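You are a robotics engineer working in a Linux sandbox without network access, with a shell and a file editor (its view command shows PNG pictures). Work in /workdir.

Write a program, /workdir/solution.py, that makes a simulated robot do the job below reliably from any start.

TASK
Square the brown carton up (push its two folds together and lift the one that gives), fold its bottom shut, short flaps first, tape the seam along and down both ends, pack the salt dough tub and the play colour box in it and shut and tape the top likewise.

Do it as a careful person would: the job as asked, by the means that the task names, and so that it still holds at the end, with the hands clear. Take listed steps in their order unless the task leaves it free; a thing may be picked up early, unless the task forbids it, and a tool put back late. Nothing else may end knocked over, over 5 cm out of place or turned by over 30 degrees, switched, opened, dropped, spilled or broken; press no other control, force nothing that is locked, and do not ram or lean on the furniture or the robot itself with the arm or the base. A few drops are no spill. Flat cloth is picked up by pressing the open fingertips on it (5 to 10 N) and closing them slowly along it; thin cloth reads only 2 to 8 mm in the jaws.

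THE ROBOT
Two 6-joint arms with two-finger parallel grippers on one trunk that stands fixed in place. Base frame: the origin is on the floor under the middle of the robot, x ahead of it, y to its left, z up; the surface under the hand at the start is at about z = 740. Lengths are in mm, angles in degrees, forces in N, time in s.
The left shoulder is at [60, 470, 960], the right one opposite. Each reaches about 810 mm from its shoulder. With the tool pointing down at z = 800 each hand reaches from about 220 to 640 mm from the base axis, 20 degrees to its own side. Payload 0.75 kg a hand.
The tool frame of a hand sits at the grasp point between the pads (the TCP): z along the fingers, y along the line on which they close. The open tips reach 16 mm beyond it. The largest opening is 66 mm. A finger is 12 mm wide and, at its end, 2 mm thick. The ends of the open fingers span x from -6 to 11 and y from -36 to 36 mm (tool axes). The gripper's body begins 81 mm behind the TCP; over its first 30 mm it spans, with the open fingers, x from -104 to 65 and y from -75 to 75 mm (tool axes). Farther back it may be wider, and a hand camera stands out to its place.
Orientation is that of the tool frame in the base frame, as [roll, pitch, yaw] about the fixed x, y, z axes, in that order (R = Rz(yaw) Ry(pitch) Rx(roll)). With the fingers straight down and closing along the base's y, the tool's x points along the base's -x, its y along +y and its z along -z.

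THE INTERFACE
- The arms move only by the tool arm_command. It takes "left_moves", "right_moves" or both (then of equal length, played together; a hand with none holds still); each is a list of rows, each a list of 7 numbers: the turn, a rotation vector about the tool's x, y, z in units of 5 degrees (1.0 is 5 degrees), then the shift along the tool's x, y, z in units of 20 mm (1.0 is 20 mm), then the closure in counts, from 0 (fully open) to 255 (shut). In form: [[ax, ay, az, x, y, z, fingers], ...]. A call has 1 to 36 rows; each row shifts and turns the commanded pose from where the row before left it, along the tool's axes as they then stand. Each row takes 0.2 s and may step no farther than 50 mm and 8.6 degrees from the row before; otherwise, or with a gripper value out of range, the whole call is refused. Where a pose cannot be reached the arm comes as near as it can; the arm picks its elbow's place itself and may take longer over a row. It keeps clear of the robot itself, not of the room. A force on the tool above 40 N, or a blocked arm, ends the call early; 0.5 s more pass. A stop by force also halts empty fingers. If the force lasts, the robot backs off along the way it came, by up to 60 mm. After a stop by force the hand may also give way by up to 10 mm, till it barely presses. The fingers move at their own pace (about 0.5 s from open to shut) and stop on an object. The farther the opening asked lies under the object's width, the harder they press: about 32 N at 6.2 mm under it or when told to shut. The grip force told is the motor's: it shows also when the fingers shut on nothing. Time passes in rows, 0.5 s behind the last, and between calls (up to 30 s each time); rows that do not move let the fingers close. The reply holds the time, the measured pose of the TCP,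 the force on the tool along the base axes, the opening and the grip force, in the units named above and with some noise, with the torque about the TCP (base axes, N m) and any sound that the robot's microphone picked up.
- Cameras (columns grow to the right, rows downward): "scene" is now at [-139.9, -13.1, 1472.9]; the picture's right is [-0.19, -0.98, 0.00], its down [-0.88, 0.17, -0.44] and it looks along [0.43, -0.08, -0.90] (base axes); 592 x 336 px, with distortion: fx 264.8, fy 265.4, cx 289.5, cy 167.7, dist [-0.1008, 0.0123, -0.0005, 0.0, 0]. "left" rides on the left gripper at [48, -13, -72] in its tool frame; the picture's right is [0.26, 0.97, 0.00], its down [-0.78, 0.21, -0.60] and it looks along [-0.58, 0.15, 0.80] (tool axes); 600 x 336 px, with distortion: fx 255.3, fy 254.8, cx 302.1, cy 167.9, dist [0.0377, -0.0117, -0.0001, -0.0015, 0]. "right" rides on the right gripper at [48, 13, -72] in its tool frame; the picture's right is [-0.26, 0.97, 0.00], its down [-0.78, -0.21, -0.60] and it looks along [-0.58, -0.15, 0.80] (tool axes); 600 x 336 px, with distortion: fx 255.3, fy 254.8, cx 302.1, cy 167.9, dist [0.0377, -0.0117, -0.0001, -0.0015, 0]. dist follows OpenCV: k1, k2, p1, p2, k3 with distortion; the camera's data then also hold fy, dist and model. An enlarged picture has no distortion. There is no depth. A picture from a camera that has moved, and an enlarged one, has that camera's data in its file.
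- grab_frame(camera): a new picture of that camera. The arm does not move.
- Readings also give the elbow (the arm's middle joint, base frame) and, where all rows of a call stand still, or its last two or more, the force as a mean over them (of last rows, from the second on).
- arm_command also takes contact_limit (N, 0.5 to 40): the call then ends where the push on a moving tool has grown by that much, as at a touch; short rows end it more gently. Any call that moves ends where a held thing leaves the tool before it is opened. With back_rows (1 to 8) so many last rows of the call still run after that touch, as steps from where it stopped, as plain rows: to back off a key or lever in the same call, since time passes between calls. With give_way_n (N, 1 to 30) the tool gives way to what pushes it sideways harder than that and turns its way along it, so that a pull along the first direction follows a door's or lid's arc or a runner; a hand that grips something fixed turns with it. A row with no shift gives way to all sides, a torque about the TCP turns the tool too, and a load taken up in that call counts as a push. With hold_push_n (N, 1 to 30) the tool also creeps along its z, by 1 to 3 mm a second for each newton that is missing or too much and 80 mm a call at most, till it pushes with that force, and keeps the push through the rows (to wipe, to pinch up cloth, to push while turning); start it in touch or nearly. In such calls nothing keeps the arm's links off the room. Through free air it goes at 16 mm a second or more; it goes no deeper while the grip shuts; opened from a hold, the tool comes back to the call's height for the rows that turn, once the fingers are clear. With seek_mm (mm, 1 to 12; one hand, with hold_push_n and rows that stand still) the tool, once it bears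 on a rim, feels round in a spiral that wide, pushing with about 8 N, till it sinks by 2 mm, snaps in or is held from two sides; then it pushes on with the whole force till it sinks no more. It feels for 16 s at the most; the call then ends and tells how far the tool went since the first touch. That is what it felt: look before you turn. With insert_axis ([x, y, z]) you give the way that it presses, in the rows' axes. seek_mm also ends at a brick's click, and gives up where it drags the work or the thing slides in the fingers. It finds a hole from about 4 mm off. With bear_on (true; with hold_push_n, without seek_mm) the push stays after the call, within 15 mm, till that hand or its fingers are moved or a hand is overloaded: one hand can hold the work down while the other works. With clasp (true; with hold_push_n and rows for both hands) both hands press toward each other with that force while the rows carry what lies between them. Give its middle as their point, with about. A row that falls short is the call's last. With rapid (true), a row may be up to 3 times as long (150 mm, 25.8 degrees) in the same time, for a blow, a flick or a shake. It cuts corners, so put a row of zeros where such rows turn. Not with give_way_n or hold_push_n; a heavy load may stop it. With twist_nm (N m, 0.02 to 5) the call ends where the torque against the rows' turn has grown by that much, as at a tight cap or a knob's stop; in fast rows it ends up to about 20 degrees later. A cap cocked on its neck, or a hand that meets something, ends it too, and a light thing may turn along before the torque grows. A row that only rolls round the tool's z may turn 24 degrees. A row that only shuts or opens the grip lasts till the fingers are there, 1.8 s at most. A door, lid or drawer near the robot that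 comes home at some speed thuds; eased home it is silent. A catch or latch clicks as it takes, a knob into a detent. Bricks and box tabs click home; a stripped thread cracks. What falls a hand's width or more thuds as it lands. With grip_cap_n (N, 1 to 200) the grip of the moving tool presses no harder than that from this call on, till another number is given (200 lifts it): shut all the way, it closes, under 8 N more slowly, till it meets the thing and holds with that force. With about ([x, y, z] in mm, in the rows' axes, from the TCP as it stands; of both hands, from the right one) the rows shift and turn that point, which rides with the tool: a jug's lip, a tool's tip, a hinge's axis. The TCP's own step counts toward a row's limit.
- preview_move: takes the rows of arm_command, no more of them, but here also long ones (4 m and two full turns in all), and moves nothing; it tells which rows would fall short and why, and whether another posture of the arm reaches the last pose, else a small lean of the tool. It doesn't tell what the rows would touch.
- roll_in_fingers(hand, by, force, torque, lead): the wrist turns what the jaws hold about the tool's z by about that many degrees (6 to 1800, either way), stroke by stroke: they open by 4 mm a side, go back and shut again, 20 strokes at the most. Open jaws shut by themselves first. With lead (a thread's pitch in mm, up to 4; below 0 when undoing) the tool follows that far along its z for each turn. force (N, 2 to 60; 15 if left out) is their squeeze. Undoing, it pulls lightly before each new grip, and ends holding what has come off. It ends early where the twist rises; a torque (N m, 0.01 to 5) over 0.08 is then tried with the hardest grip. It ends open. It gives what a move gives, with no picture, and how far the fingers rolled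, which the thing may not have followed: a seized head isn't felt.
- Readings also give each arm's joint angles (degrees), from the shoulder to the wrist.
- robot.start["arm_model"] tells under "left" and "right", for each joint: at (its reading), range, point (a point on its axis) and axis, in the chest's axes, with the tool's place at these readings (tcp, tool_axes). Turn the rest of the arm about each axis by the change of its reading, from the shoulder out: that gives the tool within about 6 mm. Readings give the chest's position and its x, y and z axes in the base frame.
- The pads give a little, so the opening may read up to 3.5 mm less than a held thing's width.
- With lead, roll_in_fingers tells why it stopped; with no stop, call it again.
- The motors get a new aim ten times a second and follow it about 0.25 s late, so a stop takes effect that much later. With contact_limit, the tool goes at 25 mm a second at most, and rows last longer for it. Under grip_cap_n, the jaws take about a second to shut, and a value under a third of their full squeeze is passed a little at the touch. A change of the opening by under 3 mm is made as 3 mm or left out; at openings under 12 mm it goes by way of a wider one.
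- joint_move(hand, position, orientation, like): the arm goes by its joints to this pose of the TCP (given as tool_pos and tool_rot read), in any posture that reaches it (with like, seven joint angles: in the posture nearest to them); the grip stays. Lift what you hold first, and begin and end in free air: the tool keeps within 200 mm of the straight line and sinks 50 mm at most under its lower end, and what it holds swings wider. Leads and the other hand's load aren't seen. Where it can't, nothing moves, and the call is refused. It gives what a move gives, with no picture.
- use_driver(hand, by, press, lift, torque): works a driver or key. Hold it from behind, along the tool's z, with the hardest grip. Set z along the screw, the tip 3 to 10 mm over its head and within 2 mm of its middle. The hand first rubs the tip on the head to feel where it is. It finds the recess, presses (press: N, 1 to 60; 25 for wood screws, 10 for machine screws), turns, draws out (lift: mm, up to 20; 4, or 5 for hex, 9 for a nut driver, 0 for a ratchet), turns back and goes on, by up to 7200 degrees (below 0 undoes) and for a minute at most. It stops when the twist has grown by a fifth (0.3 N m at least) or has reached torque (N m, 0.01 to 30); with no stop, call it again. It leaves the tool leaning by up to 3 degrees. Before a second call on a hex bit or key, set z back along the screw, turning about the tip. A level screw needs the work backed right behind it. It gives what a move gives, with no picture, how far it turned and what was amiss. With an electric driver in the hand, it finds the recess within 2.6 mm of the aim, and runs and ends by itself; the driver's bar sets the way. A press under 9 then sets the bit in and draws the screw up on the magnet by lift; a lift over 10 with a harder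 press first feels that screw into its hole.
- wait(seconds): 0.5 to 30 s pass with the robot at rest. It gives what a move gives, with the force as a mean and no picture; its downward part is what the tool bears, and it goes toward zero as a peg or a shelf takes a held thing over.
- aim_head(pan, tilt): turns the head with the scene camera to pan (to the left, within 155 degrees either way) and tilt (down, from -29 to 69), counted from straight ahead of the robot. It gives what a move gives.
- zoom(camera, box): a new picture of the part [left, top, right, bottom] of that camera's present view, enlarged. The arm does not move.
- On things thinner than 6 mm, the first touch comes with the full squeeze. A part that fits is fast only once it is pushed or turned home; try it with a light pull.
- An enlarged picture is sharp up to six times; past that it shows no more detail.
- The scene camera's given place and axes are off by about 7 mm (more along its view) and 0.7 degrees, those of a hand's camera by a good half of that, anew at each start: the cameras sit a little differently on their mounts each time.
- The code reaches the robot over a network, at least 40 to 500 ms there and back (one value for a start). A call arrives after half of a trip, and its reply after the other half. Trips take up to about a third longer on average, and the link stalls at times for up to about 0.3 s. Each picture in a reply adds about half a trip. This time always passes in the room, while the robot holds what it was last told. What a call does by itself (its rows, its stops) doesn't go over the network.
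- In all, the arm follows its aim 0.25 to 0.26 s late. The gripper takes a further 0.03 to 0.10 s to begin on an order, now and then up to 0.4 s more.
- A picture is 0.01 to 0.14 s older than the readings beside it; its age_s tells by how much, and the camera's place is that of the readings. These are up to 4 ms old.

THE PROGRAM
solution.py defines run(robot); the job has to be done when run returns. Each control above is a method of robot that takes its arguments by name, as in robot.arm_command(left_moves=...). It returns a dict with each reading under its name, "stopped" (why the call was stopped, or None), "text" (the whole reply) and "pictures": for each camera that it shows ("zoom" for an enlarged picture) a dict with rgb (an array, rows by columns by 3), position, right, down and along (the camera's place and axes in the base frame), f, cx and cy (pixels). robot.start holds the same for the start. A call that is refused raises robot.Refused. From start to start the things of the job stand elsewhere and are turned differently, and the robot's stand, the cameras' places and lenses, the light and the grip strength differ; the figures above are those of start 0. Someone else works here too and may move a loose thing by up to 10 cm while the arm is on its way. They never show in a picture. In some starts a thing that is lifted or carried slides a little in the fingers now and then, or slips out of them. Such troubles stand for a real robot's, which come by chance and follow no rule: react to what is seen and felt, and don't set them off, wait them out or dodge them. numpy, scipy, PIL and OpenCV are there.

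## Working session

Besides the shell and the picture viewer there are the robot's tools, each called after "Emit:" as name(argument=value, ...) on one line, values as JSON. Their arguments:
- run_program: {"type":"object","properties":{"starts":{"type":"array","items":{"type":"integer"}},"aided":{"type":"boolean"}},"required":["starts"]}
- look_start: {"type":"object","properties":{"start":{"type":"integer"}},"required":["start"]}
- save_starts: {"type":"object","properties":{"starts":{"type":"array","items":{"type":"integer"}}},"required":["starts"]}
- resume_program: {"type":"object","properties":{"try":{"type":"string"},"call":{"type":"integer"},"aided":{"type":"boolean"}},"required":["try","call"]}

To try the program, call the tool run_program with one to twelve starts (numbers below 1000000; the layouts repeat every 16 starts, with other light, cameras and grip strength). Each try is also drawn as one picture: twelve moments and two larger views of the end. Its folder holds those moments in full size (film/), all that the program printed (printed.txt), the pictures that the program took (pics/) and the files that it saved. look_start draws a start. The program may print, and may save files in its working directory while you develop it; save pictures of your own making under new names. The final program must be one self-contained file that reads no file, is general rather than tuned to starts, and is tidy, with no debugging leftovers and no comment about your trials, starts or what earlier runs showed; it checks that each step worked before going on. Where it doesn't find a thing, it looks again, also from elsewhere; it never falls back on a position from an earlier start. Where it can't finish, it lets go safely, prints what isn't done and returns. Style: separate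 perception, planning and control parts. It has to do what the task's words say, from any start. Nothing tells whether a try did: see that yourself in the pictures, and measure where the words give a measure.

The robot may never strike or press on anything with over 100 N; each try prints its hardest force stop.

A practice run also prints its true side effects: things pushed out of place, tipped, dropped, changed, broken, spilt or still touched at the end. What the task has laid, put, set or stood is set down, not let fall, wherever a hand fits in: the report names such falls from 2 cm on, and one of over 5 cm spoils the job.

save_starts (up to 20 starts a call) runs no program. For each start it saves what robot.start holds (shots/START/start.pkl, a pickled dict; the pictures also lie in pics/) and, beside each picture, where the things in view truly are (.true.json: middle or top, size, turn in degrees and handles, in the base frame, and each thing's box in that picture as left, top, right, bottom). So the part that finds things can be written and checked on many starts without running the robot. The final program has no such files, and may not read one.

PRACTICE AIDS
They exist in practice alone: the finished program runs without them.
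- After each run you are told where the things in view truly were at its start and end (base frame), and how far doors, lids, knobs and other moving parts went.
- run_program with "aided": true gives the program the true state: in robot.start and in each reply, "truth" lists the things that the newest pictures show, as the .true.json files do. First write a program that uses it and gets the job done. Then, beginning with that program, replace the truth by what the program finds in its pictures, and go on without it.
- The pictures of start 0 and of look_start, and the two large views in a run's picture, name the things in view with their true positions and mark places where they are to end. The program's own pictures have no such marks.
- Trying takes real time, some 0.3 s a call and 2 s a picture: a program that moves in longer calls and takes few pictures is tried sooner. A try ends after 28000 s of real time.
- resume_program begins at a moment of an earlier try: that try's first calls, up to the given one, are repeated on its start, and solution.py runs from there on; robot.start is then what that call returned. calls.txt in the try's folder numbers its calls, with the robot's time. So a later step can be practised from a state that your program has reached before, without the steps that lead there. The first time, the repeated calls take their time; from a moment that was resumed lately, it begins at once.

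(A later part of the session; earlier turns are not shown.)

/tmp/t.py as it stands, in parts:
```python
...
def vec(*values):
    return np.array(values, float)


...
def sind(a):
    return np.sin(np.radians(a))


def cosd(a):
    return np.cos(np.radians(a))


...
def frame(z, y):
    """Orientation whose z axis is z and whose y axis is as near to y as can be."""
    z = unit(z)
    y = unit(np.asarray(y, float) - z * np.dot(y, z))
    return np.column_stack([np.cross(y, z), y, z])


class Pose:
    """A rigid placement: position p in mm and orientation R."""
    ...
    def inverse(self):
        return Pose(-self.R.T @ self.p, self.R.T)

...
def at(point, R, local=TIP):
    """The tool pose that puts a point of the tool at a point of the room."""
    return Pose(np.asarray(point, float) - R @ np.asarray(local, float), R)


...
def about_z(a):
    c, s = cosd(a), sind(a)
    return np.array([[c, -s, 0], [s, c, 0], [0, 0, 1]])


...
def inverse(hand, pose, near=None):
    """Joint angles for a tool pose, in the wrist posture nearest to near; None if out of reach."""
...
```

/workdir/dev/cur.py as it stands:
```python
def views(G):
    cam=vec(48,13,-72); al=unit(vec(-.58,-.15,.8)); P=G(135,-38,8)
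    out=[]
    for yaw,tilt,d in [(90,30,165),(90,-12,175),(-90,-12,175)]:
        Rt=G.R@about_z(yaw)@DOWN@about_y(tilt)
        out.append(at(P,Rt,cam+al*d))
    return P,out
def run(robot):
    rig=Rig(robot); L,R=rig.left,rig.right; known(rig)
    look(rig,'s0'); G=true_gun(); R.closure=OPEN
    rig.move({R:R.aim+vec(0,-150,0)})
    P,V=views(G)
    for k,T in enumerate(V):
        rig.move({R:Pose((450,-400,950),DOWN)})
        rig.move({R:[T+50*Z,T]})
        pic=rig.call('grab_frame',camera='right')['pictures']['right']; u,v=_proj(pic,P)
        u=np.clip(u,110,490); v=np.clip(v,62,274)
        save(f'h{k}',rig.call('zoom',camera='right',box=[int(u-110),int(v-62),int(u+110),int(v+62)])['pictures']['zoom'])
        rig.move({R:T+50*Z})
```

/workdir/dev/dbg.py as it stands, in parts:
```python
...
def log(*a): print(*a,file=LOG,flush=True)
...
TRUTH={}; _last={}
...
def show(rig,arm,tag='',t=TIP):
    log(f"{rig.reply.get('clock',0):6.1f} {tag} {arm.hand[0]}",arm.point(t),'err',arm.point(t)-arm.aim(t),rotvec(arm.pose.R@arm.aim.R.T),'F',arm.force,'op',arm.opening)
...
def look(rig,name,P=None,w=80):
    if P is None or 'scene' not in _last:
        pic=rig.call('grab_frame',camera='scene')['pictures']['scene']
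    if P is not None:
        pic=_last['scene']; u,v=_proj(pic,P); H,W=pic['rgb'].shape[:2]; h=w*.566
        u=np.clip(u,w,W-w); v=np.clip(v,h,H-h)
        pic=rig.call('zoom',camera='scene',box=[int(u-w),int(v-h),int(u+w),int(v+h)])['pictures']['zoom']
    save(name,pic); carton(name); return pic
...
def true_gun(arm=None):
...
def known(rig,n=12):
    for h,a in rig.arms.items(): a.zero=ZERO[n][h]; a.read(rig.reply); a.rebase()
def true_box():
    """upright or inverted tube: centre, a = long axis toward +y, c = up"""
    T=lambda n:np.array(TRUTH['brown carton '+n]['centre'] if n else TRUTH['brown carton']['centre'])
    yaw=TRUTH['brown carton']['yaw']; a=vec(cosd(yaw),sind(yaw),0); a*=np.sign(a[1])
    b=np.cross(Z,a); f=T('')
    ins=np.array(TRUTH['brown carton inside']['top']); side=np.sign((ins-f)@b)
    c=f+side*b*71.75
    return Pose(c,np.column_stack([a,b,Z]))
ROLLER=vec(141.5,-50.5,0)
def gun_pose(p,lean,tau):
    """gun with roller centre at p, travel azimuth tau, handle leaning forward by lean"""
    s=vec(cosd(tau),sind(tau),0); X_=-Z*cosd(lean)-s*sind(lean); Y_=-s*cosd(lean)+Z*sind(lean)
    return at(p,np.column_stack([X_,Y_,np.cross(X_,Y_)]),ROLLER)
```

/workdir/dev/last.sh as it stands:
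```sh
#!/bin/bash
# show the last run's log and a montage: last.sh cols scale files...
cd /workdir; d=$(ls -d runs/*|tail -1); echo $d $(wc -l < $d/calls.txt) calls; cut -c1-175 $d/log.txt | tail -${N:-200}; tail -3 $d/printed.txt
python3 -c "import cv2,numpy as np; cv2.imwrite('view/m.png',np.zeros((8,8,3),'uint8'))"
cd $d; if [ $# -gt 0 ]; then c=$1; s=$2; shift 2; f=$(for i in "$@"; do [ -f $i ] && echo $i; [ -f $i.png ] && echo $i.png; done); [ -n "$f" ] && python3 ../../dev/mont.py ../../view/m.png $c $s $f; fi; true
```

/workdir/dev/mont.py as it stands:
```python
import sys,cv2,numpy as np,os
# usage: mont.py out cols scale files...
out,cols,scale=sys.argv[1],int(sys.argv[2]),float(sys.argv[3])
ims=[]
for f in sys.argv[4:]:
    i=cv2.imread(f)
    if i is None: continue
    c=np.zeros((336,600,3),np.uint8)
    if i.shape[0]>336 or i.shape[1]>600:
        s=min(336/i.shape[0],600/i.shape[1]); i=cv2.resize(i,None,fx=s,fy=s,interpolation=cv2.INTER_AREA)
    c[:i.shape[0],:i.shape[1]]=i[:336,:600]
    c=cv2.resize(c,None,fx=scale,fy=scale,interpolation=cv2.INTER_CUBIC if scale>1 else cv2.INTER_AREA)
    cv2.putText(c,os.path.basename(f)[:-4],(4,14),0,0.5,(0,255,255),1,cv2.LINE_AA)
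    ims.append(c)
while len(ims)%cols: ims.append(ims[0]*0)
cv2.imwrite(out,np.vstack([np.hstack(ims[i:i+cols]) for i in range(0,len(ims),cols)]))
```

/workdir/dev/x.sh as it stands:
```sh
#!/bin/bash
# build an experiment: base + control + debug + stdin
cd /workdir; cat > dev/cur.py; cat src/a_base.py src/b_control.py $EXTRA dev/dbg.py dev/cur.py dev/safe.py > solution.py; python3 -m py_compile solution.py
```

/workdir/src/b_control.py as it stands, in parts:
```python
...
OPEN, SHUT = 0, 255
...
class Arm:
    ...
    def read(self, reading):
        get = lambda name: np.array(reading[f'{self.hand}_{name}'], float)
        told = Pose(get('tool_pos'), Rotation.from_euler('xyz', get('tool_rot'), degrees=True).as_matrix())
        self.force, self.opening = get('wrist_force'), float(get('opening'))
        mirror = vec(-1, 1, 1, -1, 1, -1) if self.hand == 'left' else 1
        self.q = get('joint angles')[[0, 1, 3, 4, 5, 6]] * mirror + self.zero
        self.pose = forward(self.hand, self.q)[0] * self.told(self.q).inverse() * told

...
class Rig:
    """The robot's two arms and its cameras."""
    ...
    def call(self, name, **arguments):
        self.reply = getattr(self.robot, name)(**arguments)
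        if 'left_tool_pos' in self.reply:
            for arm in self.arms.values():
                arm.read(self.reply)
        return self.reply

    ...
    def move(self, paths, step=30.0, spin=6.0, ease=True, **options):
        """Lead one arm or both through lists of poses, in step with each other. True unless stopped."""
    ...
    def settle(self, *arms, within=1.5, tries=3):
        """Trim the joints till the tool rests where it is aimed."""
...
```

View /workdir/view/m.png

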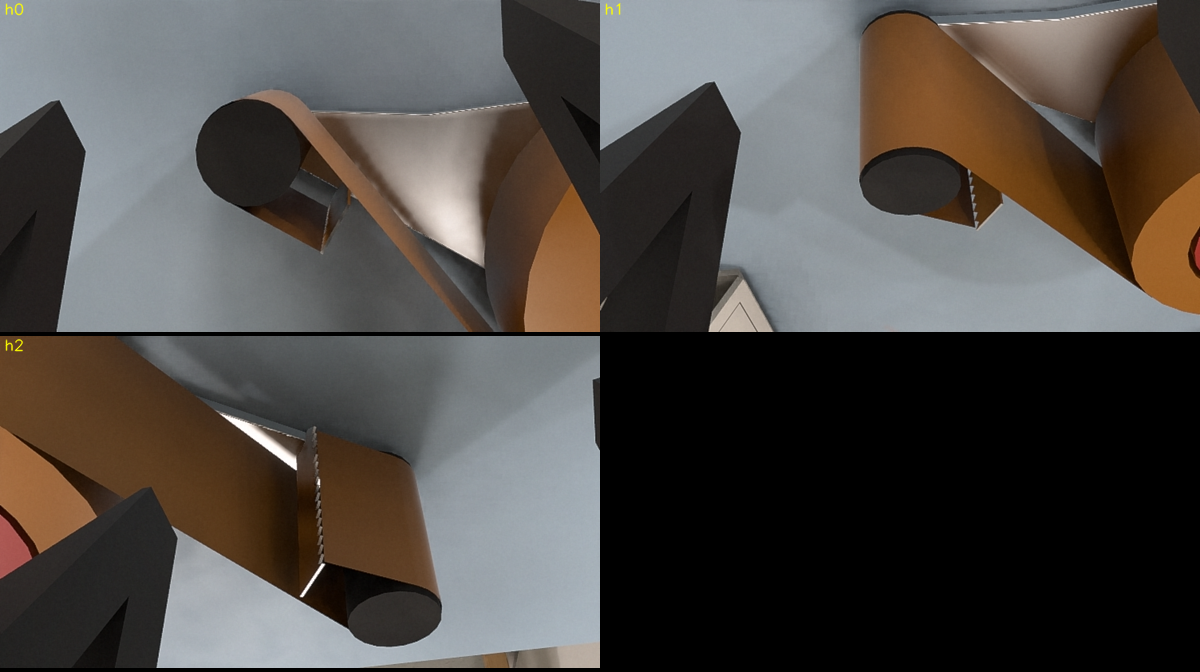

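```bash
cd /workdir; cat > dev/tape_head.py <<'EOF'
def run(robot):
    rig=Rig(robot); L,R=rig.left,rig.right; L.push=vec(0,0,-14); R.push=vec(0,0,4.5); known(rig)
    look(rig,'s0'); B=Pose((344.5,-92.5,859),about_z(138)); tau=138; a_=B.R[:,0]
    G=true_gun(R); H=[G.inverse()*R.pose]
    def go(a,z,lean,F=0,n=(0,0),name=None,step=6,b=0,wait=0,at_=(-70,0,60)):
        R.push=vec(0,0,4.5)+B.R@vec(n[0],0,n[1])*F
        rig.move({R:gun_pose(B(a,b,z),lean,tau)*H[0]},step=step,spin=4)
        if wait: rig.call('wait',seconds=wait)
        if name:
            look(rig,name,B(at_),80); G=true_gun(R); log(name,'roller',B.inverse()(G(ROLLER)),'lean',round(np.degrees(np.arcsin(-G.R[:,0]@a_))),'F',B.R.T@R.force,R.q)
EOF
cat dev/tape_head.py - <<'EOF' | dev/x.sh
    L.push=vec(0,0,-20); rig.move({L:L.aim})
    go(-130,0,-30)
    go(-115.5,0,-30,12,(1,0),'a',wait=2)
    go(-115.5,0,-55,12,(1,0),wait=2)
    go(-115.5,25,-55,12,(1,0),'b')
    go(-135,80,-35,0,name='c')
    go(-85,80,-35)
    go(-85,64,-35,18,(0,-1),wait=2)
    go(-55,64,-35,18,(0,-1),'d')
    go(-85,64,0,18,(0,-1),wait=2)
    go(-60,64,20,18,(0,-1),'e')
    go(-60,90,0,0,(0,-1),'f')
EOF
```

```text
(no output)
```

Emit:
resume_program(try="054_start12", call=184, aided=true)

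```text
start 12: the program ran to its end; ended at 404 s after 23 calls; force stops 0; side effects: parcel back bottom is still touched; parcel gun is still touched; picture: runs/058_start12/film.png
truly, at the start (base frame, mm): brown carton middle [403.0, 5.0, 742.0], turned -90.0 degrees; salt dough tub middle [442.0, 196.0, 771.0], turned 13.0 degrees; brown carton inside top [361.0, 5.0, 813.0], turned -90.0 degrees; play colour box middle [466.0, 296.0, 765.0], turned -91.0 degrees; brown carton back bottom flap middle [319.0, -135.0, 751.0], turned to 0.0 degrees (shut 90.0, open 0.0); brown carton back wall middle [403.0, -135.0, 751.0], turned to 178.0 degrees (shut 90.0, open 0.0); brown carton front bottom flap middle [319.0, 5.0, 742.0], turned to 0.0 degrees (shut 90.0, open 0.0); brown carton left bottom flap middle [323.0, 35.0, 748.0], turned to 0.0 degrees (shut 90.0, open 0.0); brown carton back top flap middle [487.0, -135.0, 751.0], turned to 0.0 degrees (shut 90.0, open 0.0); brown carton left wall middle [403.0, 35.0, 748.0], turned to 2.0 degrees (shut 90.0, open 0.0); brown carton front top flap middle [487.0, 5.0, 742.0], turned to 0.0 degrees (shut 90.0, open 0.0); brown carton left top flap middle [483.0, 35.0, 748.0], turned to 0.0 degrees (shut 90.0, open 0.0); pin cap middle [423.0, 450.0, 749.0], turned 90.0 degrees; press piston middle [528.0, 445.0, 777.0], turned 90.0 degrees; noodle die middle [328.0, 450.0, 747.0], turned 90.0 degrees; red tape gun middle [442.0, -371.0, 769.0], turned 10.0 degrees
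truly, at the end (base frame, mm): brown carton middle [293.0, -151.0, 859.0], turned -41.0 degrees; salt dough tub middle [301.0, 340.0, 771.0], turned 13.0 degrees; play colour box middle [466.0, 296.0, 765.0], turned -91.0 degrees; brown carton left bottom flap middle [291.0, -54.0, 902.0], turned to 92.0 degrees (shut 90.0, open 0.0); brown carton back bottom flap middle [366.0, -71.0, 907.0], turned to 90.5 degrees (shut 90.0, open 0.0); red tape gun middle [424.0, -167.0, 1102.0], turned 42.0 degrees; brown carton front bottom flap middle [311.0, -131.0, 931.0], turned to 48.8 degrees (shut 90.0, open 0.0); brown carton left wall middle [265.0, -30.0, 859.0], turned to 89.4 degrees (shut 90.0, open 0.0); brown carton back wall middle [389.0, -44.0, 859.0], turned to 90.6 degrees (shut 90.0, open 0.0); brown carton right bottom flap middle [391.0, -141.0, 902.0], turned to 92.5 degrees (shut 90.0, open 0.0); brown carton left top flap middle [265.0, -30.0, 779.0], turned to -0.0 degrees (shut 90.0, open 0.0); brown carton front top flap middle [295.0, -150.0, 775.0], turned to 3.4 degrees (shut 90.0, open 0.0); carton leaflet middle [767.0, -65.0, 873.0], turned -90.0 degrees
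truly, parts that move: brown carton back bottom flap turns from 90 (shut) to 0 (open) degrees: 0 at the start, 0 to 90.5 on the way, 90.5 at the end; brown carton back wall turns from 90 (shut) to 0 (open) degrees: 178 at the start, 89.8 to 178 on the way, 90.6 at the end; brown carton front bottom flap turns from 90 (shut) to 0 (open) degrees: 0 at the start, 0 to 88.6 on the way, 48.8 at the end; brown carton left bottom flap turns from 90 (shut) to 0 (open) degrees: 0 at the start, 0 to 92 on the way, 92 at the end; brown carton back top flap turns from 90 (shut) to 0 (open) degrees: 0 at the start, 0 to 0 on the way, 0 at the end; brown carton left wall turns from 90 (shut) to 0 (open) degrees: 2 at the start, 2 to 90.2 on the way, 89.4 at the end; brown carton front top flap turns from 90 (shut) to 0 (open) degrees: 0 at the start, 0 to 6.6 on the way, 3.4 at the end; brown carton left top flap turns from 90 (shut) to 0 (open) degrees: 0 at the start, 0 to 0 on the way, -0 at the end
```

```bash
cd /workdir; dev/last.sh 3 0.7 a b c d e f | sed 's/[a-z]*f=-\?0 \?//g'
```

```text
runs/058_start12 207 calls
   T s0 ([297.0, -146.0, 859.0], -42.0, 90) bbf=90 bw=90 fbf=89 ftf=7 lbf=90 lw=90 rbf=90 rw=90
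   T a ([293.0, -152.0, 859.0], -42.0, 90) bbf=90 bw=90 fbf=52 ftf=4 lbf=90 lw=90 rbf=90 rw=90
a roller [-116.3  -10.4    1.9] lean -24 F [-11.8  -9.   -4. ] [ 10.7  11.4  98.2  59.   53.6 -53.4]
   ! arm_command heard: rip
   T b ([293.0, -151.0, 859.0], -42.0, 90) bbf=90 bw=90 fbf=52 ftf=4 lbf=90 lw=90 rbf=90 rw=90
b roller [-116.5   -6.5   10. ] lean -46 F [ -4.   -1.6 -11.6] [  1.4  29.5  85.5  69.7  73.  -49.5]
   T c ([293.0, -151.0, 859.0], -42.0, 90) bbf=90 bw=91 fbf=52 ftf=4 lbf=90 lw=89 rbf=90 rw=89
c roller [-145.5   -8.2   85.2] lean -32 F [-1.4 -1.6 -9.9] [  3.9  13.8  82.6  55.7  67.3 -40.3]
   T d ([293.0, -151.0, 859.0], -42.0, 90) bbf=90 bw=91 fbf=52 ftf=4 lbf=90 lw=89 rbf=90 rw=89
d roller [-51.1  -6.9  63.4] lean -37 F [-6.7 -8.2  0.3] [ 12.8   6.   99.2  57.6  56.4 -40.2]
   T e ([293.0, -151.0, 859.0], -41.0, 90) bbf=90 bw=91 fbf=49 ftf=3 lbf=92 lw=89 rbf=92 rw=89
e roller [-60.3  -6.1  61. ] lean 20 F [-2.4  5.9  1. ] [ 62.   -6.8 103.2 -42.2  44.8  29.1]
   ! arm_command heard: snap
   T f ([293.0, -151.0, 859.0], -41.0, 90) bbf=90 bw=91 fbf=49 ftf=3 lbf=92 lw=89 rbf=92 rw=89
f roller [-58.4  -7.9 101.9] lean 0 F [ 2.8  8.3 -9.5] [41.5 -9.7 96.7  1.2 42.9 -3.2]
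```

View /workdir/view/m.png

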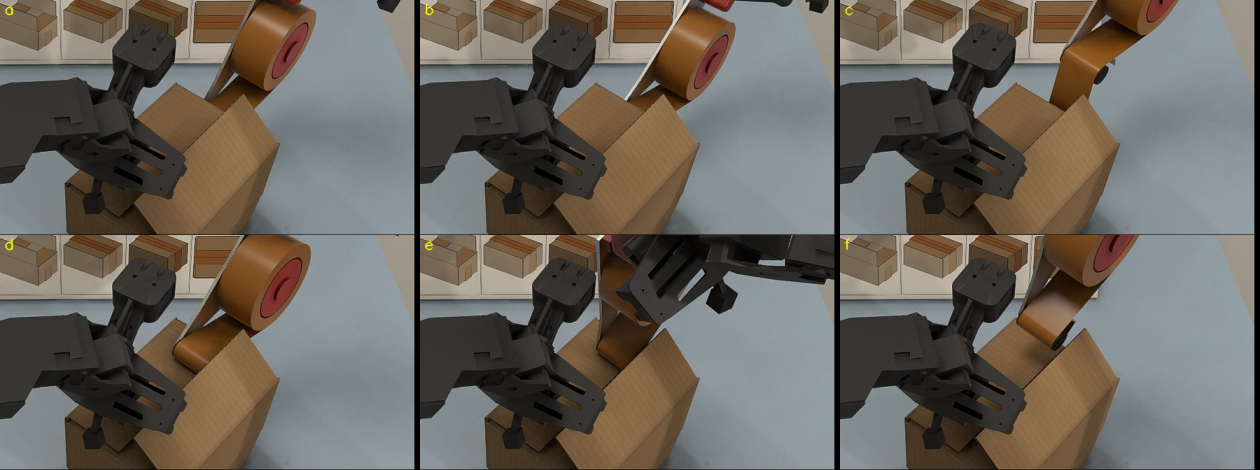

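```bash
cd /workdir; cat dev/tape_head.py - <<'EOF' | dev/x.sh
    L.push=vec(0,0,0); rig.move({L:L.aim+70*Z}); L.closure=OPEN; look(rig,'l0',B(0,0,60),80)
    B=true_box(); log(B.p,B.R[:,0]); a_=B.R[:,0]; RL=frame(-Z*cosd(30)-a_*sind(30),-B.R[:,1])
    rig.move({L:at(B(45,0,110),RL)}); rig.settle(L)
    for z,F in ((88,1),(75,7),(62,13),(54,20)):
        L.push=vec(0,0,-F); rig.move({L:at(B(45,0,z),RL)},step=6)
    show(rig,L,'hold'); look(rig,'l1',B(0,0,60),80); log(true_box().p)
EOF
```

```text
(no output)
```

Emit:
resume_program(try="054_start12", call=184, aided=true)

```text
start 12: the program ran to its end; ended at 363 s after 3 calls; force stops 0; side effects: parcel gun is still touched; picture: runs/059_start12/film.png
truly, at the start (base frame, mm): brown carton middle [403.0, 5.0, 742.0], turned -90.0 degrees; salt dough tub middle [442.0, 196.0, 771.0], turned 13.0 degrees; brown carton inside top [361.0, 5.0, 813.0], turned -90.0 degrees; play colour box middle [466.0, 296.0, 765.0], turned -91.0 degrees; brown carton back bottom flap middle [319.0, -135.0, 751.0], turned to 0.0 degrees (shut 90.0, open 0.0); brown carton back wall middle [403.0, -135.0, 751.0], turned to 178.0 degrees (shut 90.0, open 0.0); brown carton front bottom flap middle [319.0, 5.0, 742.0], turned to 0.0 degrees (shut 90.0, open 0.0); brown carton left bottom flap middle [323.0, 35.0, 748.0], turned to 0.0 degrees (shut 90.0, open 0.0); brown carton back top flap middle [487.0, -135.0, 751.0], turned to 0.0 degrees (shut 90.0, open 0.0); brown carton left wall middle [403.0, 35.0, 748.0], turned to 2.0 degrees (shut 90.0, open 0.0); brown carton front top flap middle [487.0, 5.0, 742.0], turned to 0.0 degrees (shut 90.0, open 0.0); brown carton left top flap middle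 [483.0, 35.0, 748.0], turned to 0.0 degrees (shut 90.0, open 0.0); pin cap middle [423.0, 450.0, 749.0], turned 90.0 degrees; press piston middle [528.0, 445.0, 777.0], turned 90.0 degrees; noodle die middle [328.0, 450.0, 747.0], turned 90.0 degrees; red tape gun middle [442.0, -371.0, 769.0], turned 10.0 degrees
truly, at the end (base frame, mm): brown carton middle [295.0, -150.0, 859.0], turned -39.0 degrees; salt dough tub middle [301.0, 340.0, 771.0], turned 13.0 degrees; play colour box middle [466.0, 296.0, 765.0], turned -91.0 degrees; red tape gun middle [481.0, -215.0, 995.0], turned 39.0 degrees; brown carton back bottom flap middle [370.0, -63.0, 929.0], turned to 53.1 degrees (shut 90.0, open 0.0); brown carton left bottom flap middle [290.0, -54.0, 905.0], turned to 87.6 degrees (shut 90.0, open 0.0); brown carton front bottom flap middle [313.0, -129.0, 929.0], turned to 51.8 degrees (shut 90.0, open 0.0); brown carton left wall middle [263.0, -31.0, 859.0], turned to 89.0 degrees (shut 90.0, open 0.0); brown carton right bottom flap middle [393.0, -137.0, 905.0], turned to 87.7 degrees (shut 90.0, open 0.0); brown carton back wall middle [388.0, -41.0, 859.0], turned to 91.0 degrees (shut 90.0, open 0.0); brown carton left top flap middle [263.0, -31.0, 779.0], turned to -0.0 degrees (shut 90.0, open 0.0); brown carton back top flap middle [389.0, -40.0, 775.0], turned to -1.0 degrees (shut 90.0, open 0.0); brown carton front top flap middle [296.0, -150.0, 775.0], turned to 1.9 degrees (shut 90.0, open 0.0); brown carton right top flap middle [420.0, -160.0, 779.0], turned to 0.0 degrees (shut 90.0, open 0.0); carton leaflet middle [767.0, -65.0, 873.0], turned -90.0 degrees
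truly, parts that move: brown carton back bottom flap turns from 90 (shut) to 0 (open) degrees: 0 at the start, 0 to 90.3 on the way, 53.1 at the end; brown carton back wall turns from 90 (shut) to 0 (open) degrees: 178 at the start, 89.8 to 178 on the way, 91 at the end; brown carton front bottom flap turns from 90 (shut) to 0 (open) degrees: 0 at the start, 0 to 88.6 on the way, 51.8 at the end; brown carton left bottom flap turns from 90 (shut) to 0 (open) degrees: 0 at the start, 0 to 90 on the way, 87.6 at the end; brown carton back top flap turns from 90 (shut) to 0 (open) degrees: 0 at the start, -1 to 0 on the way, -1 at the end; brown carton left wall turns from 90 (shut) to 0 (open) degrees: 2 at the start, 2 to 90.2 on the way, 89 at the end; brown carton front top flap turns from 90 (shut) to 0 (open) degrees: 0 at the start, 0 to 6.6 on the way, 1.9 at the end; brown carton left top flap turns from 90 (shut) to 0 (open) degrees: 0 at the start, 0 to 0 on the way, -0 at the end
```

```bash
cd /workdir; dev/last.sh 2 0.7 l0 l1 | sed 's/[a-z]*f=-\?0 \?//g'
```

```text
runs/059_start12 187 calls
   T s0 ([297.0, -146.0, 859.0], -42.0, 90) bbf=90 bw=90 fbf=89 ftf=7 lbf=90 lw=90 rbf=90 rw=90
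   T l0 ([295.0, -150.0, 859.0], -39.0, 90) bbf=53 btf=-1 bw=91 fbf=52 ftf=2 lbf=88 lw=89 rbf=88 rw=89
CRASH KeyError('brown carton inside') [('run', 422), ('true_box', 403)]
```

View /workdir/view/m.png

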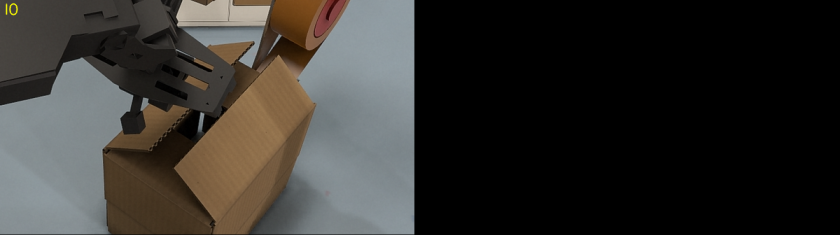

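```bash
cd /workdir; python3 - <<'EOF'
s=open('dev/dbg.py').read()
s=s.replace("ins=np.array(TRUTH['brown carton inside']['top'])","ins=np.array([t['centre'] for n,t in TRUTH.items() if n.endswith(' wall')]).mean(0)")
open('dev/dbg.py','w').write(s)
EOF
cp dev/cur.py /tmp/x.py; dev/x.sh < /tmp/x.py
```

```text
(no output)
```

Emit:
resume_program(try="054_start12", call=184, aided=true)

```text
start 12: the program ran to its end; ended at 370 s after 10 calls; force stops 0; side effects: parcel back bottom is still touched; parcel front bottom is still touched; parcel gun is still touched; picture: runs/060_start12/film.png
truly, at the start (base frame, mm): brown carton middle [403.0, 5.0, 742.0], turned -90.0 degrees; salt dough tub middle [442.0, 196.0, 771.0], turned 13.0 degrees; brown carton inside top [361.0, 5.0, 813.0], turned -90.0 degrees; play colour box middle [466.0, 296.0, 765.0], turned -91.0 degrees; brown carton back bottom flap middle [319.0, -135.0, 751.0], turned to 0.0 degrees (shut 90.0, open 0.0); brown carton back wall middle [403.0, -135.0, 751.0], turned to 178.0 degrees (shut 90.0, open 0.0); brown carton front bottom flap middle [319.0, 5.0, 742.0], turned to 0.0 degrees (shut 90.0, open 0.0); brown carton left bottom flap middle [323.0, 35.0, 748.0], turned to 0.0 degrees (shut 90.0, open 0.0); brown carton back top flap middle [487.0, -135.0, 751.0], turned to 0.0 degrees (shut 90.0, open 0.0); brown carton left wall middle [403.0, 35.0, 748.0], turned to 2.0 degrees (shut 90.0, open 0.0); brown carton front top flap middle [487.0, 5.0, 742.0], turned to 0.0 degrees (shut 90.0, open 0.0); brown carton left top flap middle [483.0, 35.0, 748.0], turned to 0.0 degrees (shut 90.0, open 0.0); pin cap middle [423.0, 450.0, 749.0], turned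 90.0 degrees; press piston middle [528.0, 445.0, 777.0], turned 90.0 degrees; noodle die middle [328.0, 450.0, 747.0], turned 90.0 degrees; red tape gun middle [442.0, -371.0, 769.0], turned 10.0 degrees
truly, at the end (base frame, mm): brown carton middle [295.0, -149.0, 859.0], turned -40.0 degrees; salt dough tub middle [301.0, 340.0, 771.0], turned 13.0 degrees; play colour box middle [466.0, 296.0, 765.0], turned -91.0 degrees; brown carton left bottom flap middle [291.0, -52.0, 903.0], turned to 90.0 degrees (shut 90.0, open 0.0); brown carton front bottom flap middle [318.0, -122.0, 907.0], turned to 90.3 degrees (shut 90.0, open 0.0); brown carton back bottom flap middle [365.0, -68.0, 907.0], turned to 90.3 degrees (shut 90.0, open 0.0); red tape gun middle [480.0, -215.0, 995.0], turned 39.0 degrees; brown carton left wall middle [264.0, -29.0, 859.0], turned to 89.3 degrees (shut 90.0, open 0.0); brown carton back wall middle [388.0, -40.0, 859.0], turned to 90.7 degrees (shut 90.0, open 0.0); brown carton right bottom flap middle [392.0, -137.0, 903.0], turned to 90.0 degrees (shut 90.0, open 0.0); brown carton left top flap middle [264.0, -29.0, 779.0], turned to -0.0 degrees (shut 90.0, open 0.0); brown carton right wall middle [419.0, -160.0, 859.0], turned to 89.3 degrees (shut 90.0, open 0.0); brown carton front top flap middle [296.0, -148.0, 775.0], turned to 2.8 degrees (shut 90.0, open 0.0); brown carton back top flap middle [389.0, -39.0, 775.0], turned to -1.7 degrees (shut 90.0, open 0.0); carton leaflet middle [767.0, -65.0, 873.0], turned -90.0 degrees
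truly, parts that move: brown carton back bottom flap turns from 90 (shut) to 0 (open) degrees: 0 at the start, 0 to 90.3 on the way, 90.3 at the end; brown carton back wall turns from 90 (shut) to 0 (open) degrees: 178 at the start, 89.8 to 178 on the way, 90.7 at the end; brown carton front bottom flap turns from 90 (shut) to 0 (open) degrees: 0 at the start, 0 to 90.3 on the way, 90.3 at the end; brown carton left bottom flap turns from 90 (shut) to 0 (open) degrees: 0 at the start, 0 to 90 on the way, 90 at the end; brown carton back top flap turns from 90 (shut) to 0 (open) degrees: 0 at the start, -1.7 to 0 on the way, -1.7 at the end; brown carton left wall turns from 90 (shut) to 0 (open) degrees: 2 at the start, 2 to 90.2 on the way, 89.3 at the end; brown carton front top flap turns from 90 (shut) to 0 (open) degrees: 0 at the start, 0 to 6.6 on the way, 2.8 at the end; brown carton left top flap turns from 90 (shut) to 0 (open) degrees: 0 at the start, 0 to 0 on the way, -0 at the end
```

```bash
cd /workdir; dev/last.sh | sed 's/[a-z]*f=-\?0 \?//g'
```

```text
runs/060_start12 194 calls
   T s0 ([297.0, -146.0, 859.0], -42.0, 90) bbf=90 bw=90 fbf=89 ftf=7 lbf=90 lw=90 rbf=90 rw=90
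   T l0 ([295.0, -148.0, 859.0], -40.0, 90) bbf=53 btf=-1 bw=91 fbf=52 ftf=2 lbf=87 lw=89 rbf=88 rw=89
[341.1 -93.  859. ] [-0.8  0.6 -0. ]
 369.7 hold l [304.8 -64.4 911.6] err [-1.8 -0.3 -1.4] [ 0.4 -0.4 -0.3] F [-0.5 -0.7 19.4] op 65.0
   T l1 ([295.0, -149.0, 859.0], -40.0, 90) bbf=90 btf=-2 bw=91 fbf=90 ftf=3 lbf=90 lw=89 rbf=90 rw=89
[341.1 -94.  859. ]
```

```bash
cd /workdir; sed -i 's/B=Pose((344.5,-92.5,859),about_z(138)); tau=138/B=Pose((341.3,-94.5,859),about_z(140)); tau=140/; s/L.push=vec(0,0,-14)/L.push=vec(0,0,-20)/' dev/tape_head.py; cat dev/tape_head.py - <<'EOF' | dev/x.sh
    go(-130,-5,-35,b=5)
    go(-115.5,-5,-35,6,(1,0),'a',b=5)
    go(-115.5,20,-35,6,(1,0),b=5); log('up20')
    go(-115.5,48,-25,6,(1,0),'b',b=5)
    go(-112,60,-15,6,(.7,-.7),b=5); go(-103,64,-5,8,(0,-1),b=5)
    go(-70,64,5,8,(0,-1),b=5)
    go(-20,64,5,8,(0,-1),'c',b=5)
    L.push=vec(0,0,0); rig.move({L:L.aim+60*Z+a_*30}); rig.move({L:L.aim+vec(0,150,0)}); look(rig,'d',B(0,0,60),80)
    go(30,64,5,8,(0,-1),b=5); go(85,64,5,8,(0,-1),'e',b=5,at_=(0,0,60))
    go(85,75,5,0,(0,-1),'f',b=5,at_=(0,0,60))
EOF
```

```text
(no output)
```

Emit:
resume_program(try="060_start12", call=194, aided=true)

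```text
start 12: the program ran to its end; ended at 399 s after 20 calls; force stops 0; side effects: parcel gun is still touched; picture: runs/061_start12/film.png
truly, at the start (base frame, mm): brown carton middle [403.0, 5.0, 742.0], turned -90.0 degrees; salt dough tub middle [442.0, 196.0, 771.0], turned 13.0 degrees; brown carton inside top [361.0, 5.0, 813.0], turned -90.0 degrees; play colour box middle [466.0, 296.0, 765.0], turned -91.0 degrees; brown carton back bottom flap middle [319.0, -135.0, 751.0], turned to 0.0 degrees (shut 90.0, open 0.0); brown carton back wall middle [403.0, -135.0, 751.0], turned to 178.0 degrees (shut 90.0, open 0.0); brown carton front bottom flap middle [319.0, 5.0, 742.0], turned to 0.0 degrees (shut 90.0, open 0.0); brown carton left bottom flap middle [323.0, 35.0, 748.0], turned to 0.0 degrees (shut 90.0, open 0.0); brown carton back top flap middle [487.0, -135.0, 751.0], turned to 0.0 degrees (shut 90.0, open 0.0); brown carton left wall middle [403.0, 35.0, 748.0], turned to 2.0 degrees (shut 90.0, open 0.0); brown carton front top flap middle [487.0, 5.0, 742.0], turned to 0.0 degrees (shut 90.0, open 0.0); brown carton left top flap middle [483.0, 35.0, 748.0], turned to 0.0 degrees (shut 90.0, open 0.0); pin cap middle [423.0, 450.0, 749.0], turned 90.0 degrees; press piston middle [528.0, 445.0, 777.0], turned 90.0 degrees; noodle die middle [328.0, 450.0, 747.0], turned 90.0 degrees; red tape gun middle [442.0, -371.0, 769.0], turned 10.0 degrees
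truly, at the end (base frame, mm): brown carton middle [295.0, -147.0, 859.0], turned -40.0 degrees; salt dough tub middle [301.0, 340.0, 771.0], turned 13.0 degrees; play colour box middle [466.0, 296.0, 765.0], turned -91.0 degrees; red tape gun middle [300.0, -69.0, 1081.0], turned -31.0 degrees; brown carton left bottom flap middle [291.0, -51.0, 903.0], turned to 89.6 degrees (shut 90.0, open 0.0); brown carton left wall middle [264.0, -27.0, 859.0], turned to 89.2 degrees (shut 90.0, open 0.0); brown carton back bottom flap middle [366.0, -66.0, 908.0], turned to 87.9 degrees (shut 90.0, open 0.0); brown carton back wall middle [389.0, -39.0, 859.0], turned to 90.8 degrees (shut 90.0, open 0.0); brown carton front bottom flap middle [318.0, -120.0, 908.0], turned to 88.2 degrees (shut 90.0, open 0.0); brown carton left top flap middle [264.0, -27.0, 779.0], turned to -0.0 degrees (shut 90.0, open 0.0); brown carton right bottom flap middle [393.0, -135.0, 904.0], turned to 89.6 degrees (shut 90.0, open 0.0); brown carton back top flap middle [389.0, -38.0, 775.0], turned to -0.5 degrees (shut 90.0, open 0.0); brown carton right wall middle [420.0, -158.0, 859.0], turned to 89.2 degrees (shut 90.0, open 0.0); brown carton front top flap middle [295.0, -147.0, 775.0], turned to 1.3 degrees (shut 90.0, open 0.0); noodle die middle [328.0, 450.0, 747.0], turned 90.0 degrees; pin cap middle [423.0, 450.0, 749.0], turned 90.0 degrees
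truly, parts that move: brown carton back bottom flap turns from 90 (shut) to 0 (open) degrees: 0 at the start, 0 to 90.3 on the way, 87.9 at the end; brown carton back wall turns from 90 (shut) to 0 (open) degrees: 178 at the start, 89.8 to 178 on the way, 90.8 at the end; brown carton front bottom flap turns from 90 (shut) to 0 (open) degrees: 0 at the start, 0 to 90.3 on the way, 88.2 at the end; brown carton left bottom flap turns from 90 (shut) to 0 (open) degrees: 0 at the start, 0 to 90 on the way, 89.6 at the end; brown carton back top flap turns from 90 (shut) to 0 (open) degrees: 0 at the start, -1.7 to 0 on the way, -0.5 at the end; brown carton left wall turns from 90 (shut) to 0 (open) degrees: 2 at the start, 2 to 90.2 on the way, 89.2 at the end; brown carton front top flap turns from 90 (shut) to 0 (open) degrees: 0 at the start, 0 to 6.6 on the way, 1.3 at the end; brown carton left top flap turns from 90 (shut) to 0 (open) degrees: 0 at the start, 0 to 0 on the way, -0 at the end
```

```bash
cd /workdir; dev/last.sh 3 0.7 a b c d e f | sed 's/[a-z]*f=-\?0 \?//g'
```

```text
runs/061_start12 214 calls
   T s0 ([295.0, -149.0, 859.0], -40.0, 90) bbf=90 btf=-2 bw=91 fbf=90 ftf=3 lbf=90 lw=89 rbf=90 rw=89
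   T a ([295.0, -149.0, 859.0], -40.0, 90) bbf=90 btf=-2 bw=91 fbf=90 ftf=3 lbf=90 lw=89 rbf=90 rw=89
a roller [-116.    -1.1   -1.3] lean -32 F [-11.9  -9.2  -5.6] [  6.7  17.6  94.7  62.6  60.7 -58. ]
up20
   T b ([295.0, -149.0, 859.0], -40.0, 90) bbf=90 btf=-2 bw=91 fbf=90 ftf=3 lbf=90 lw=89 rbf=90 rw=89
b roller [-110.5    1.3   54.1] lean -23 F [-5.  -4.1 -6.4] [ 11.7   6.8  93.4  52.2  57.8 -48. ]
   ! arm_command heard: rip
   T c ([295.0, -149.0, 859.0], -40.0, 90) bbf=90 btf=-2 bw=91 fbf=90 ftf=3 lbf=90 lw=89 rbf=90 rw=89
c roller [-28.5   4.   61.6] lean 7 F [-1.1 -5.7 -1.6] [ 52.1 -10.7 104.2 -13.2  38.8   8.4]
   T d ([295.0, -147.0, 859.0], -40.0, 90) bbf=90 bw=91 fbf=90 ftf=1 lbf=90 lw=89 rbf=90 rw=89
   ! arm_command heard: snap, rip
   T e ([295.0, -147.0, 859.0], -40.0, 90) bbf=88 bw=91 fbf=88 ftf=1 lbf=90 lw=89 rbf=90 rw=89
e roller [76.2  4.  64.2] lean 7 F [-5.3  5.7 -3.7] [ 71.3  -6.5  99.8 -32.4  46.   35. ]
   T f ([295.0, -147.0, 859.0], -40.0, 90) bbf=88 bw=91 fbf=88 ftf=1 lbf=90 lw=89 rbf=90 rw=89
f roller [80.9  3.8 75.4] lean 7 F [-1.3  1.3 -9.7] [ 71.5  -6.5  97.7 -31.1  47.5  33.4]
```

View /workdir/view/m.png

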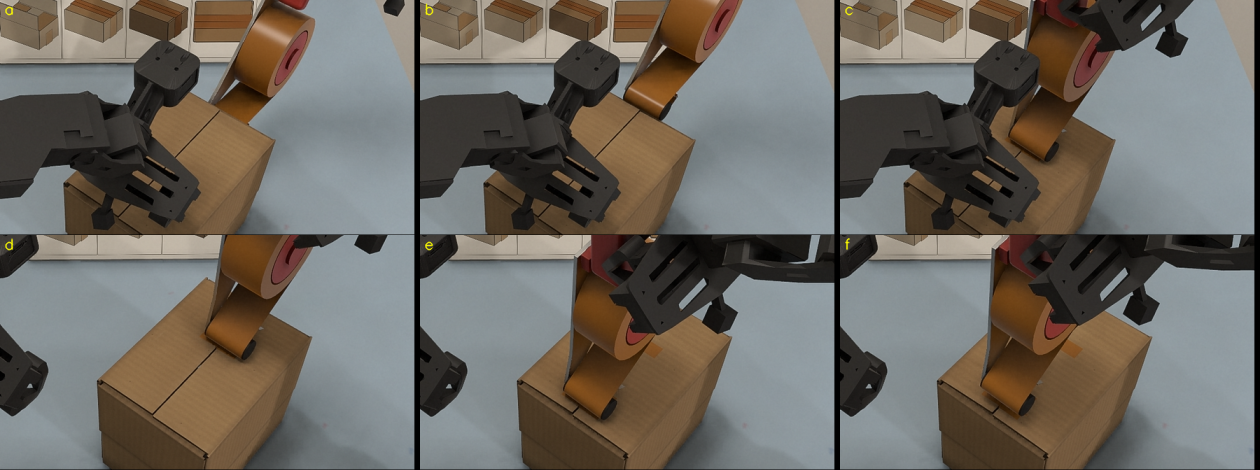

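```bash
cd /workdir; cat dev/tape_head.py - <<'EOF' | dev/x.sh
    def st(*a,**k):
        go(*a,b=5,**k); log(a[:4],B.inverse()(R.pose(H[0].inverse()(ROLLER))),B.R.T@R.force)
    st(-130,-5,-35)
    st(-115.5,-5,-35,12,(1,0))
    for z in (10,25,40): st(-115.5,z,-35,12,(1,0))
    st(-115,52,-25,12,(1,0))
    st(-112,60,-10,12,(.7,-.7)); st(-103,64,5,14,(0,-1))
    for a in (-85,-65,-45,-25): st(a,64,10,14,(0,-1))
    look(rig,'c',B(-70,0,60),80)
    L.push=vec(0,0,0); rig.move({L:L.aim+60*Z+a_*30}); rig.move({L:L.aim+vec(0,150,0)}); 
    for a in (-5,15,35): st(a,64,25,14,(0,-1))
    look(rig,'d',B(0,0,60),80)
    for a in (55,75,95): st(a,64,25,14,(0,-1))
    look(rig,'e',B(0,0,60),80)
    for a in (125,155): st(a,70,25,0,(0,-1))
    look(rig,'f',B(50,0,60),80)
    for l in (10,-5,-20,-35): st(155,70,l,0,(0,-1))
    look(rig,'g',B(50,0,60),80)
    st(160,120,-35); look(rig,'h',B(50,0,60),80)
EOF
```

```text
(no output)
```

Emit:
resume_program(try="060_start12", call=194, aided=true)

```text
start 12: the program ran to its end; ended at 422 s after 34 calls; force stops 0; side effects: parcel gun is still touched; picture: runs/062_start12/film.png
truly, at the start (base frame, mm): brown carton middle [403.0, 5.0, 742.0], turned -90.0 degrees; salt dough tub middle [442.0, 196.0, 771.0], turned 13.0 degrees; brown carton inside top [361.0, 5.0, 813.0], turned -90.0 degrees; play colour box middle [466.0, 296.0, 765.0], turned -91.0 degrees; brown carton back bottom flap middle [319.0, -135.0, 751.0], turned to 0.0 degrees (shut 90.0, open 0.0); brown carton back wall middle [403.0, -135.0, 751.0], turned to 178.0 degrees (shut 90.0, open 0.0); brown carton front bottom flap middle [319.0, 5.0, 742.0], turned to 0.0 degrees (shut 90.0, open 0.0); brown carton left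 bottom flap middle [323.0, 35.0, 748.0], turned to 0.0 degrees (shut 90.0, open 0.0); brown carton back top flap middle [487.0, -135.0, 751.0], turned to 0.0 degrees (shut 90.0, open 0.0); brown carton left wall middle [403.0, 35.0, 748.0], turned to 2.0 degrees (shut 90.0, open 0.0); brown carton front top flap middle [487.0, 5.0, 742.0], turned to 0.0 degrees (shut 90.0, open 0.0); brown carton left top flap middle [483.0, 35.0, 748.0], turned to 0.0 degrees (shut 90.0, open 0.0); pin cap middle [423.0, 450.0, 749.0], turned 90.0 degrees; press piston middle [528.0, 445.0, 777.0], turned 90.0 degrees; noodle die middle [328.0, 450.0, 747.0], turned 90.0 degrees; red tape gun middle [442.0, -371.0, 769.0], turned 10.0 degrees
truly, at the end (base frame, mm): brown carton middle [294.0, -147.0, 859.0], turned -41.0 degrees; salt dough tub middle [301.0, 340.0, 771.0], turned 13.0 degrees; brown carton inside top [341.0, -92.0, 901.0], turned -41.0 degrees; play colour box middle [466.0, 296.0, 765.0], turned -91.0 degrees; red tape gun middle [310.0, -77.0, 1073.0], turned 140.0 degrees; brown carton left bottom flap middle [291.0, -50.0, 903.0], turned to 90.0 degrees (shut 90.0, open 0.0); brown carton left wall middle [264.0, -26.0, 859.0], turned to 89.2 degrees (shut 90.0, open 0.0); brown carton back bottom flap middle [366.0, -66.0, 907.0], turned to 90.2 degrees (shut 90.0, open 0.0); brown carton front bottom flap middle [317.0, -120.0, 907.0], turned to 90.3 degrees (shut 90.0, open 0.0); brown carton back wall middle [389.0, -39.0, 859.0], turned to 90.8 degrees (shut 90.0, open 0.0); brown carton right bottom flap middle [392.0, -136.0, 903.0], turned to 90.0 degrees (shut 90.0, open 0.0); brown carton left top flap middle [264.0, -26.0, 779.0], turned to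 -0.0 degrees (shut 90.0, open 0.0); brown carton right wall middle [419.0, -159.0, 859.0], turned to 89.2 degrees (shut 90.0, open 0.0); brown carton front top flap middle [294.0, -146.0, 775.0], turned to 1.3 degrees (shut 90.0, open 0.0); noodle die middle [328.0, 450.0, 747.0], turned 90.0 degrees; pin cap middle [423.0, 450.0, 749.0], turned 90.0 degrees
truly, parts that move: brown carton back bottom flap turns from 90 (shut) to 0 (open) degrees: 0 at the start, 0 to 90.3 on the way, 90.2 at the end; brown carton back wall turns from 90 (shut) to 0 (open) degrees: 178 at the start, 90.7 to 178 on the way, 90.8 at the end; brown carton front bottom flap turns from 90 (shut) to 0 (open) degrees: 0 at the start, 0 to 90.3 on the way, 90.3 at the end; brown carton left bottom flap turns from 90 (shut) to 0 (open) degrees: 0 at the start, 0 to 90 on the way, 90 at the end; brown carton back top flap turns from 90 (shut) to 0 (open) degrees: 0 at the start, -1.8 to 0 on the way, -1.8 at the end; brown carton left wall turns from 90 (shut) to 0 (open) degrees: 2 at the start, 2 to 89.3 on the way, 89.2 at the end; brown carton front top flap turns from 90 (shut) to 0 (open) degrees: 0 at the start, 0 to 2.8 on the way, 1.3 at the end; brown carton left top flap turns from 90 (shut) to 0 (open) degrees: 0 at the start, 0 to 0 on the way, -0 at the end
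```

```bash
cd /workdir; dev/last.sh 3 0.7 c d e f g h | sed 's/[a-z]*f=-\?0 \?//g'
```

```text
runs/062_start12 228 calls
   T s0 ([295.0, -149.0, 859.0], -40.0, 90) bbf=90 btf=-2 bw=91 fbf=90 ftf=3 lbf=90 lw=89 rbf=90 rw=89
(-130, -5, -35) [-137.1   -0.7    3.9] [ 7.9  8.  -4.3]
(-115.5, -5, -35, 12) [-107.2   -1.1    0.2] [-14.   -8.6  -5.1]
(-115.5, 10, -35, 12) [-105.1   -0.5   13.4] [ -3.9   0.3 -10. ]
(-115.5, 25, -35, 12) [-103.7    0.1   29.5] [ -4.5  -0.5 -10.7]
(-115.5, 40, -35, 12) [-103.7    1.    44.7] [ -5.8   0.1 -11.3]
(-115, 52, -25, 12) [-96.3  -2.5  63.7] [-10.   -9.3  -1.2]
   ! arm_command heard: rip
(-112, 60, -10, 12) [-100.7    4.6   59.6] [-7.6 -9.1 -0.3]
(-103, 64, 5, 14) [-109.6   13.6   50.6] [ -4.  -10.7  -0.4]
(-85, 64, 10, 14) [-101.3   10.9   57.1] [-4.8 -9.7  1.2]
(-65, 64, 10, 14) [-89.9  12.6  56.8] [-5.9 -7.6  0.9]
(-45, 64, 10, 14) [-72.3  11.6  59.8] [-5.4 -2.   1.2]
   ! arm_command heard: rip
(-25, 64, 10, 14) [-34.2   5.5  62.3] [-3.3  6.5 -1.1]
   T c ([294.0, -149.0, 859.0], -40.0, 90) bbf=90 btf=-2 bw=91 fbf=90 ftf=3 lbf=90 lw=89 rbf=90 rw=89
   ! arm_command heard: rip
(-5, 64, 25, 14) [-14.4   5.4  62. ] [-4.3  5.8 -3.1]
   ! arm_command heard: rip
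(15, 64, 25, 14) [ 4.3  6.2 61.9] [-5.3  6.1 -1.8]
   ! arm_command heard: rip
(35, 64, 25, 14) [24.5  5.1 62. ] [-6.4  7.  -2.2]
   T d ([294.0, -147.0, 859.0], -41.0, 90) bbf=90 btf=-2 bw=91 fbf=90 ftf=1 lbf=90 lw=89 rbf=90 rw=89
   ! arm_command heard: rip
(55, 64, 25, 14) [43.7  4.3 62.2] [-7.   5.4 -1.8]
   ! arm_command heard: rip
(75, 64, 25, 14) [63.1  4.3 62.3] [-5.8  5.3 -0.2]
   ! arm_command heard: rip
(95, 64, 25, 14) [83.4  4.1 62.3] [-6.8  5.6 -2.4]
   T e ([294.0, -147.0, 859.0], -41.0, 90) bbf=90 btf=-2 bw=91 fbf=90 ftf=1 lbf=90 lw=89 rbf=90 rw=89
(125, 70, 25, 0) [123.2   0.5  75.9] [-8.3  7.8 -7.1]
(155, 70, 25, 0) [152.6   1.7  75.6] [-10.3   6.9  -8.8]
   T f ([294.0, -147.0, 859.0], -41.0, 90) bbf=90 btf=-2 bw=91 fbf=90 ftf=1 lbf=90 lw=89 rbf=90 rw=89
(155, 70, 10, 0) [152.5   1.3  74.9] [ 7.9 -8.4  0. ]
(155, 70, -5, 0) [150.9   0.   74.8] [  6.8 -10.4  -0.4]
(155, 70, -20, 0) [149.1   0.1  74.7] [  2.6 -10.2  -0.7]
(155, 70, -35, 0) [149.5   0.3  75.7] [ 1.3 -0.8  1.2]
   T g ([294.0, -147.0, 859.0], -41.0, 90) bbf=90 btf=-2 bw=91 fbf=90 ftf=1 lbf=90 lw=89 rbf=90 rw=89
   ! arm_command heard: snap
(160, 120, -35) [155.1   1.9 124. ] [ -1.3  -1.2 -10.2]
   T h ([294.0, -147.0, 859.0], -41.0, 90) bbf=90 btf=-2 bw=91 fbf=90 ftf=1 lbf=90 lw=89 rbf=90 rw=89
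```

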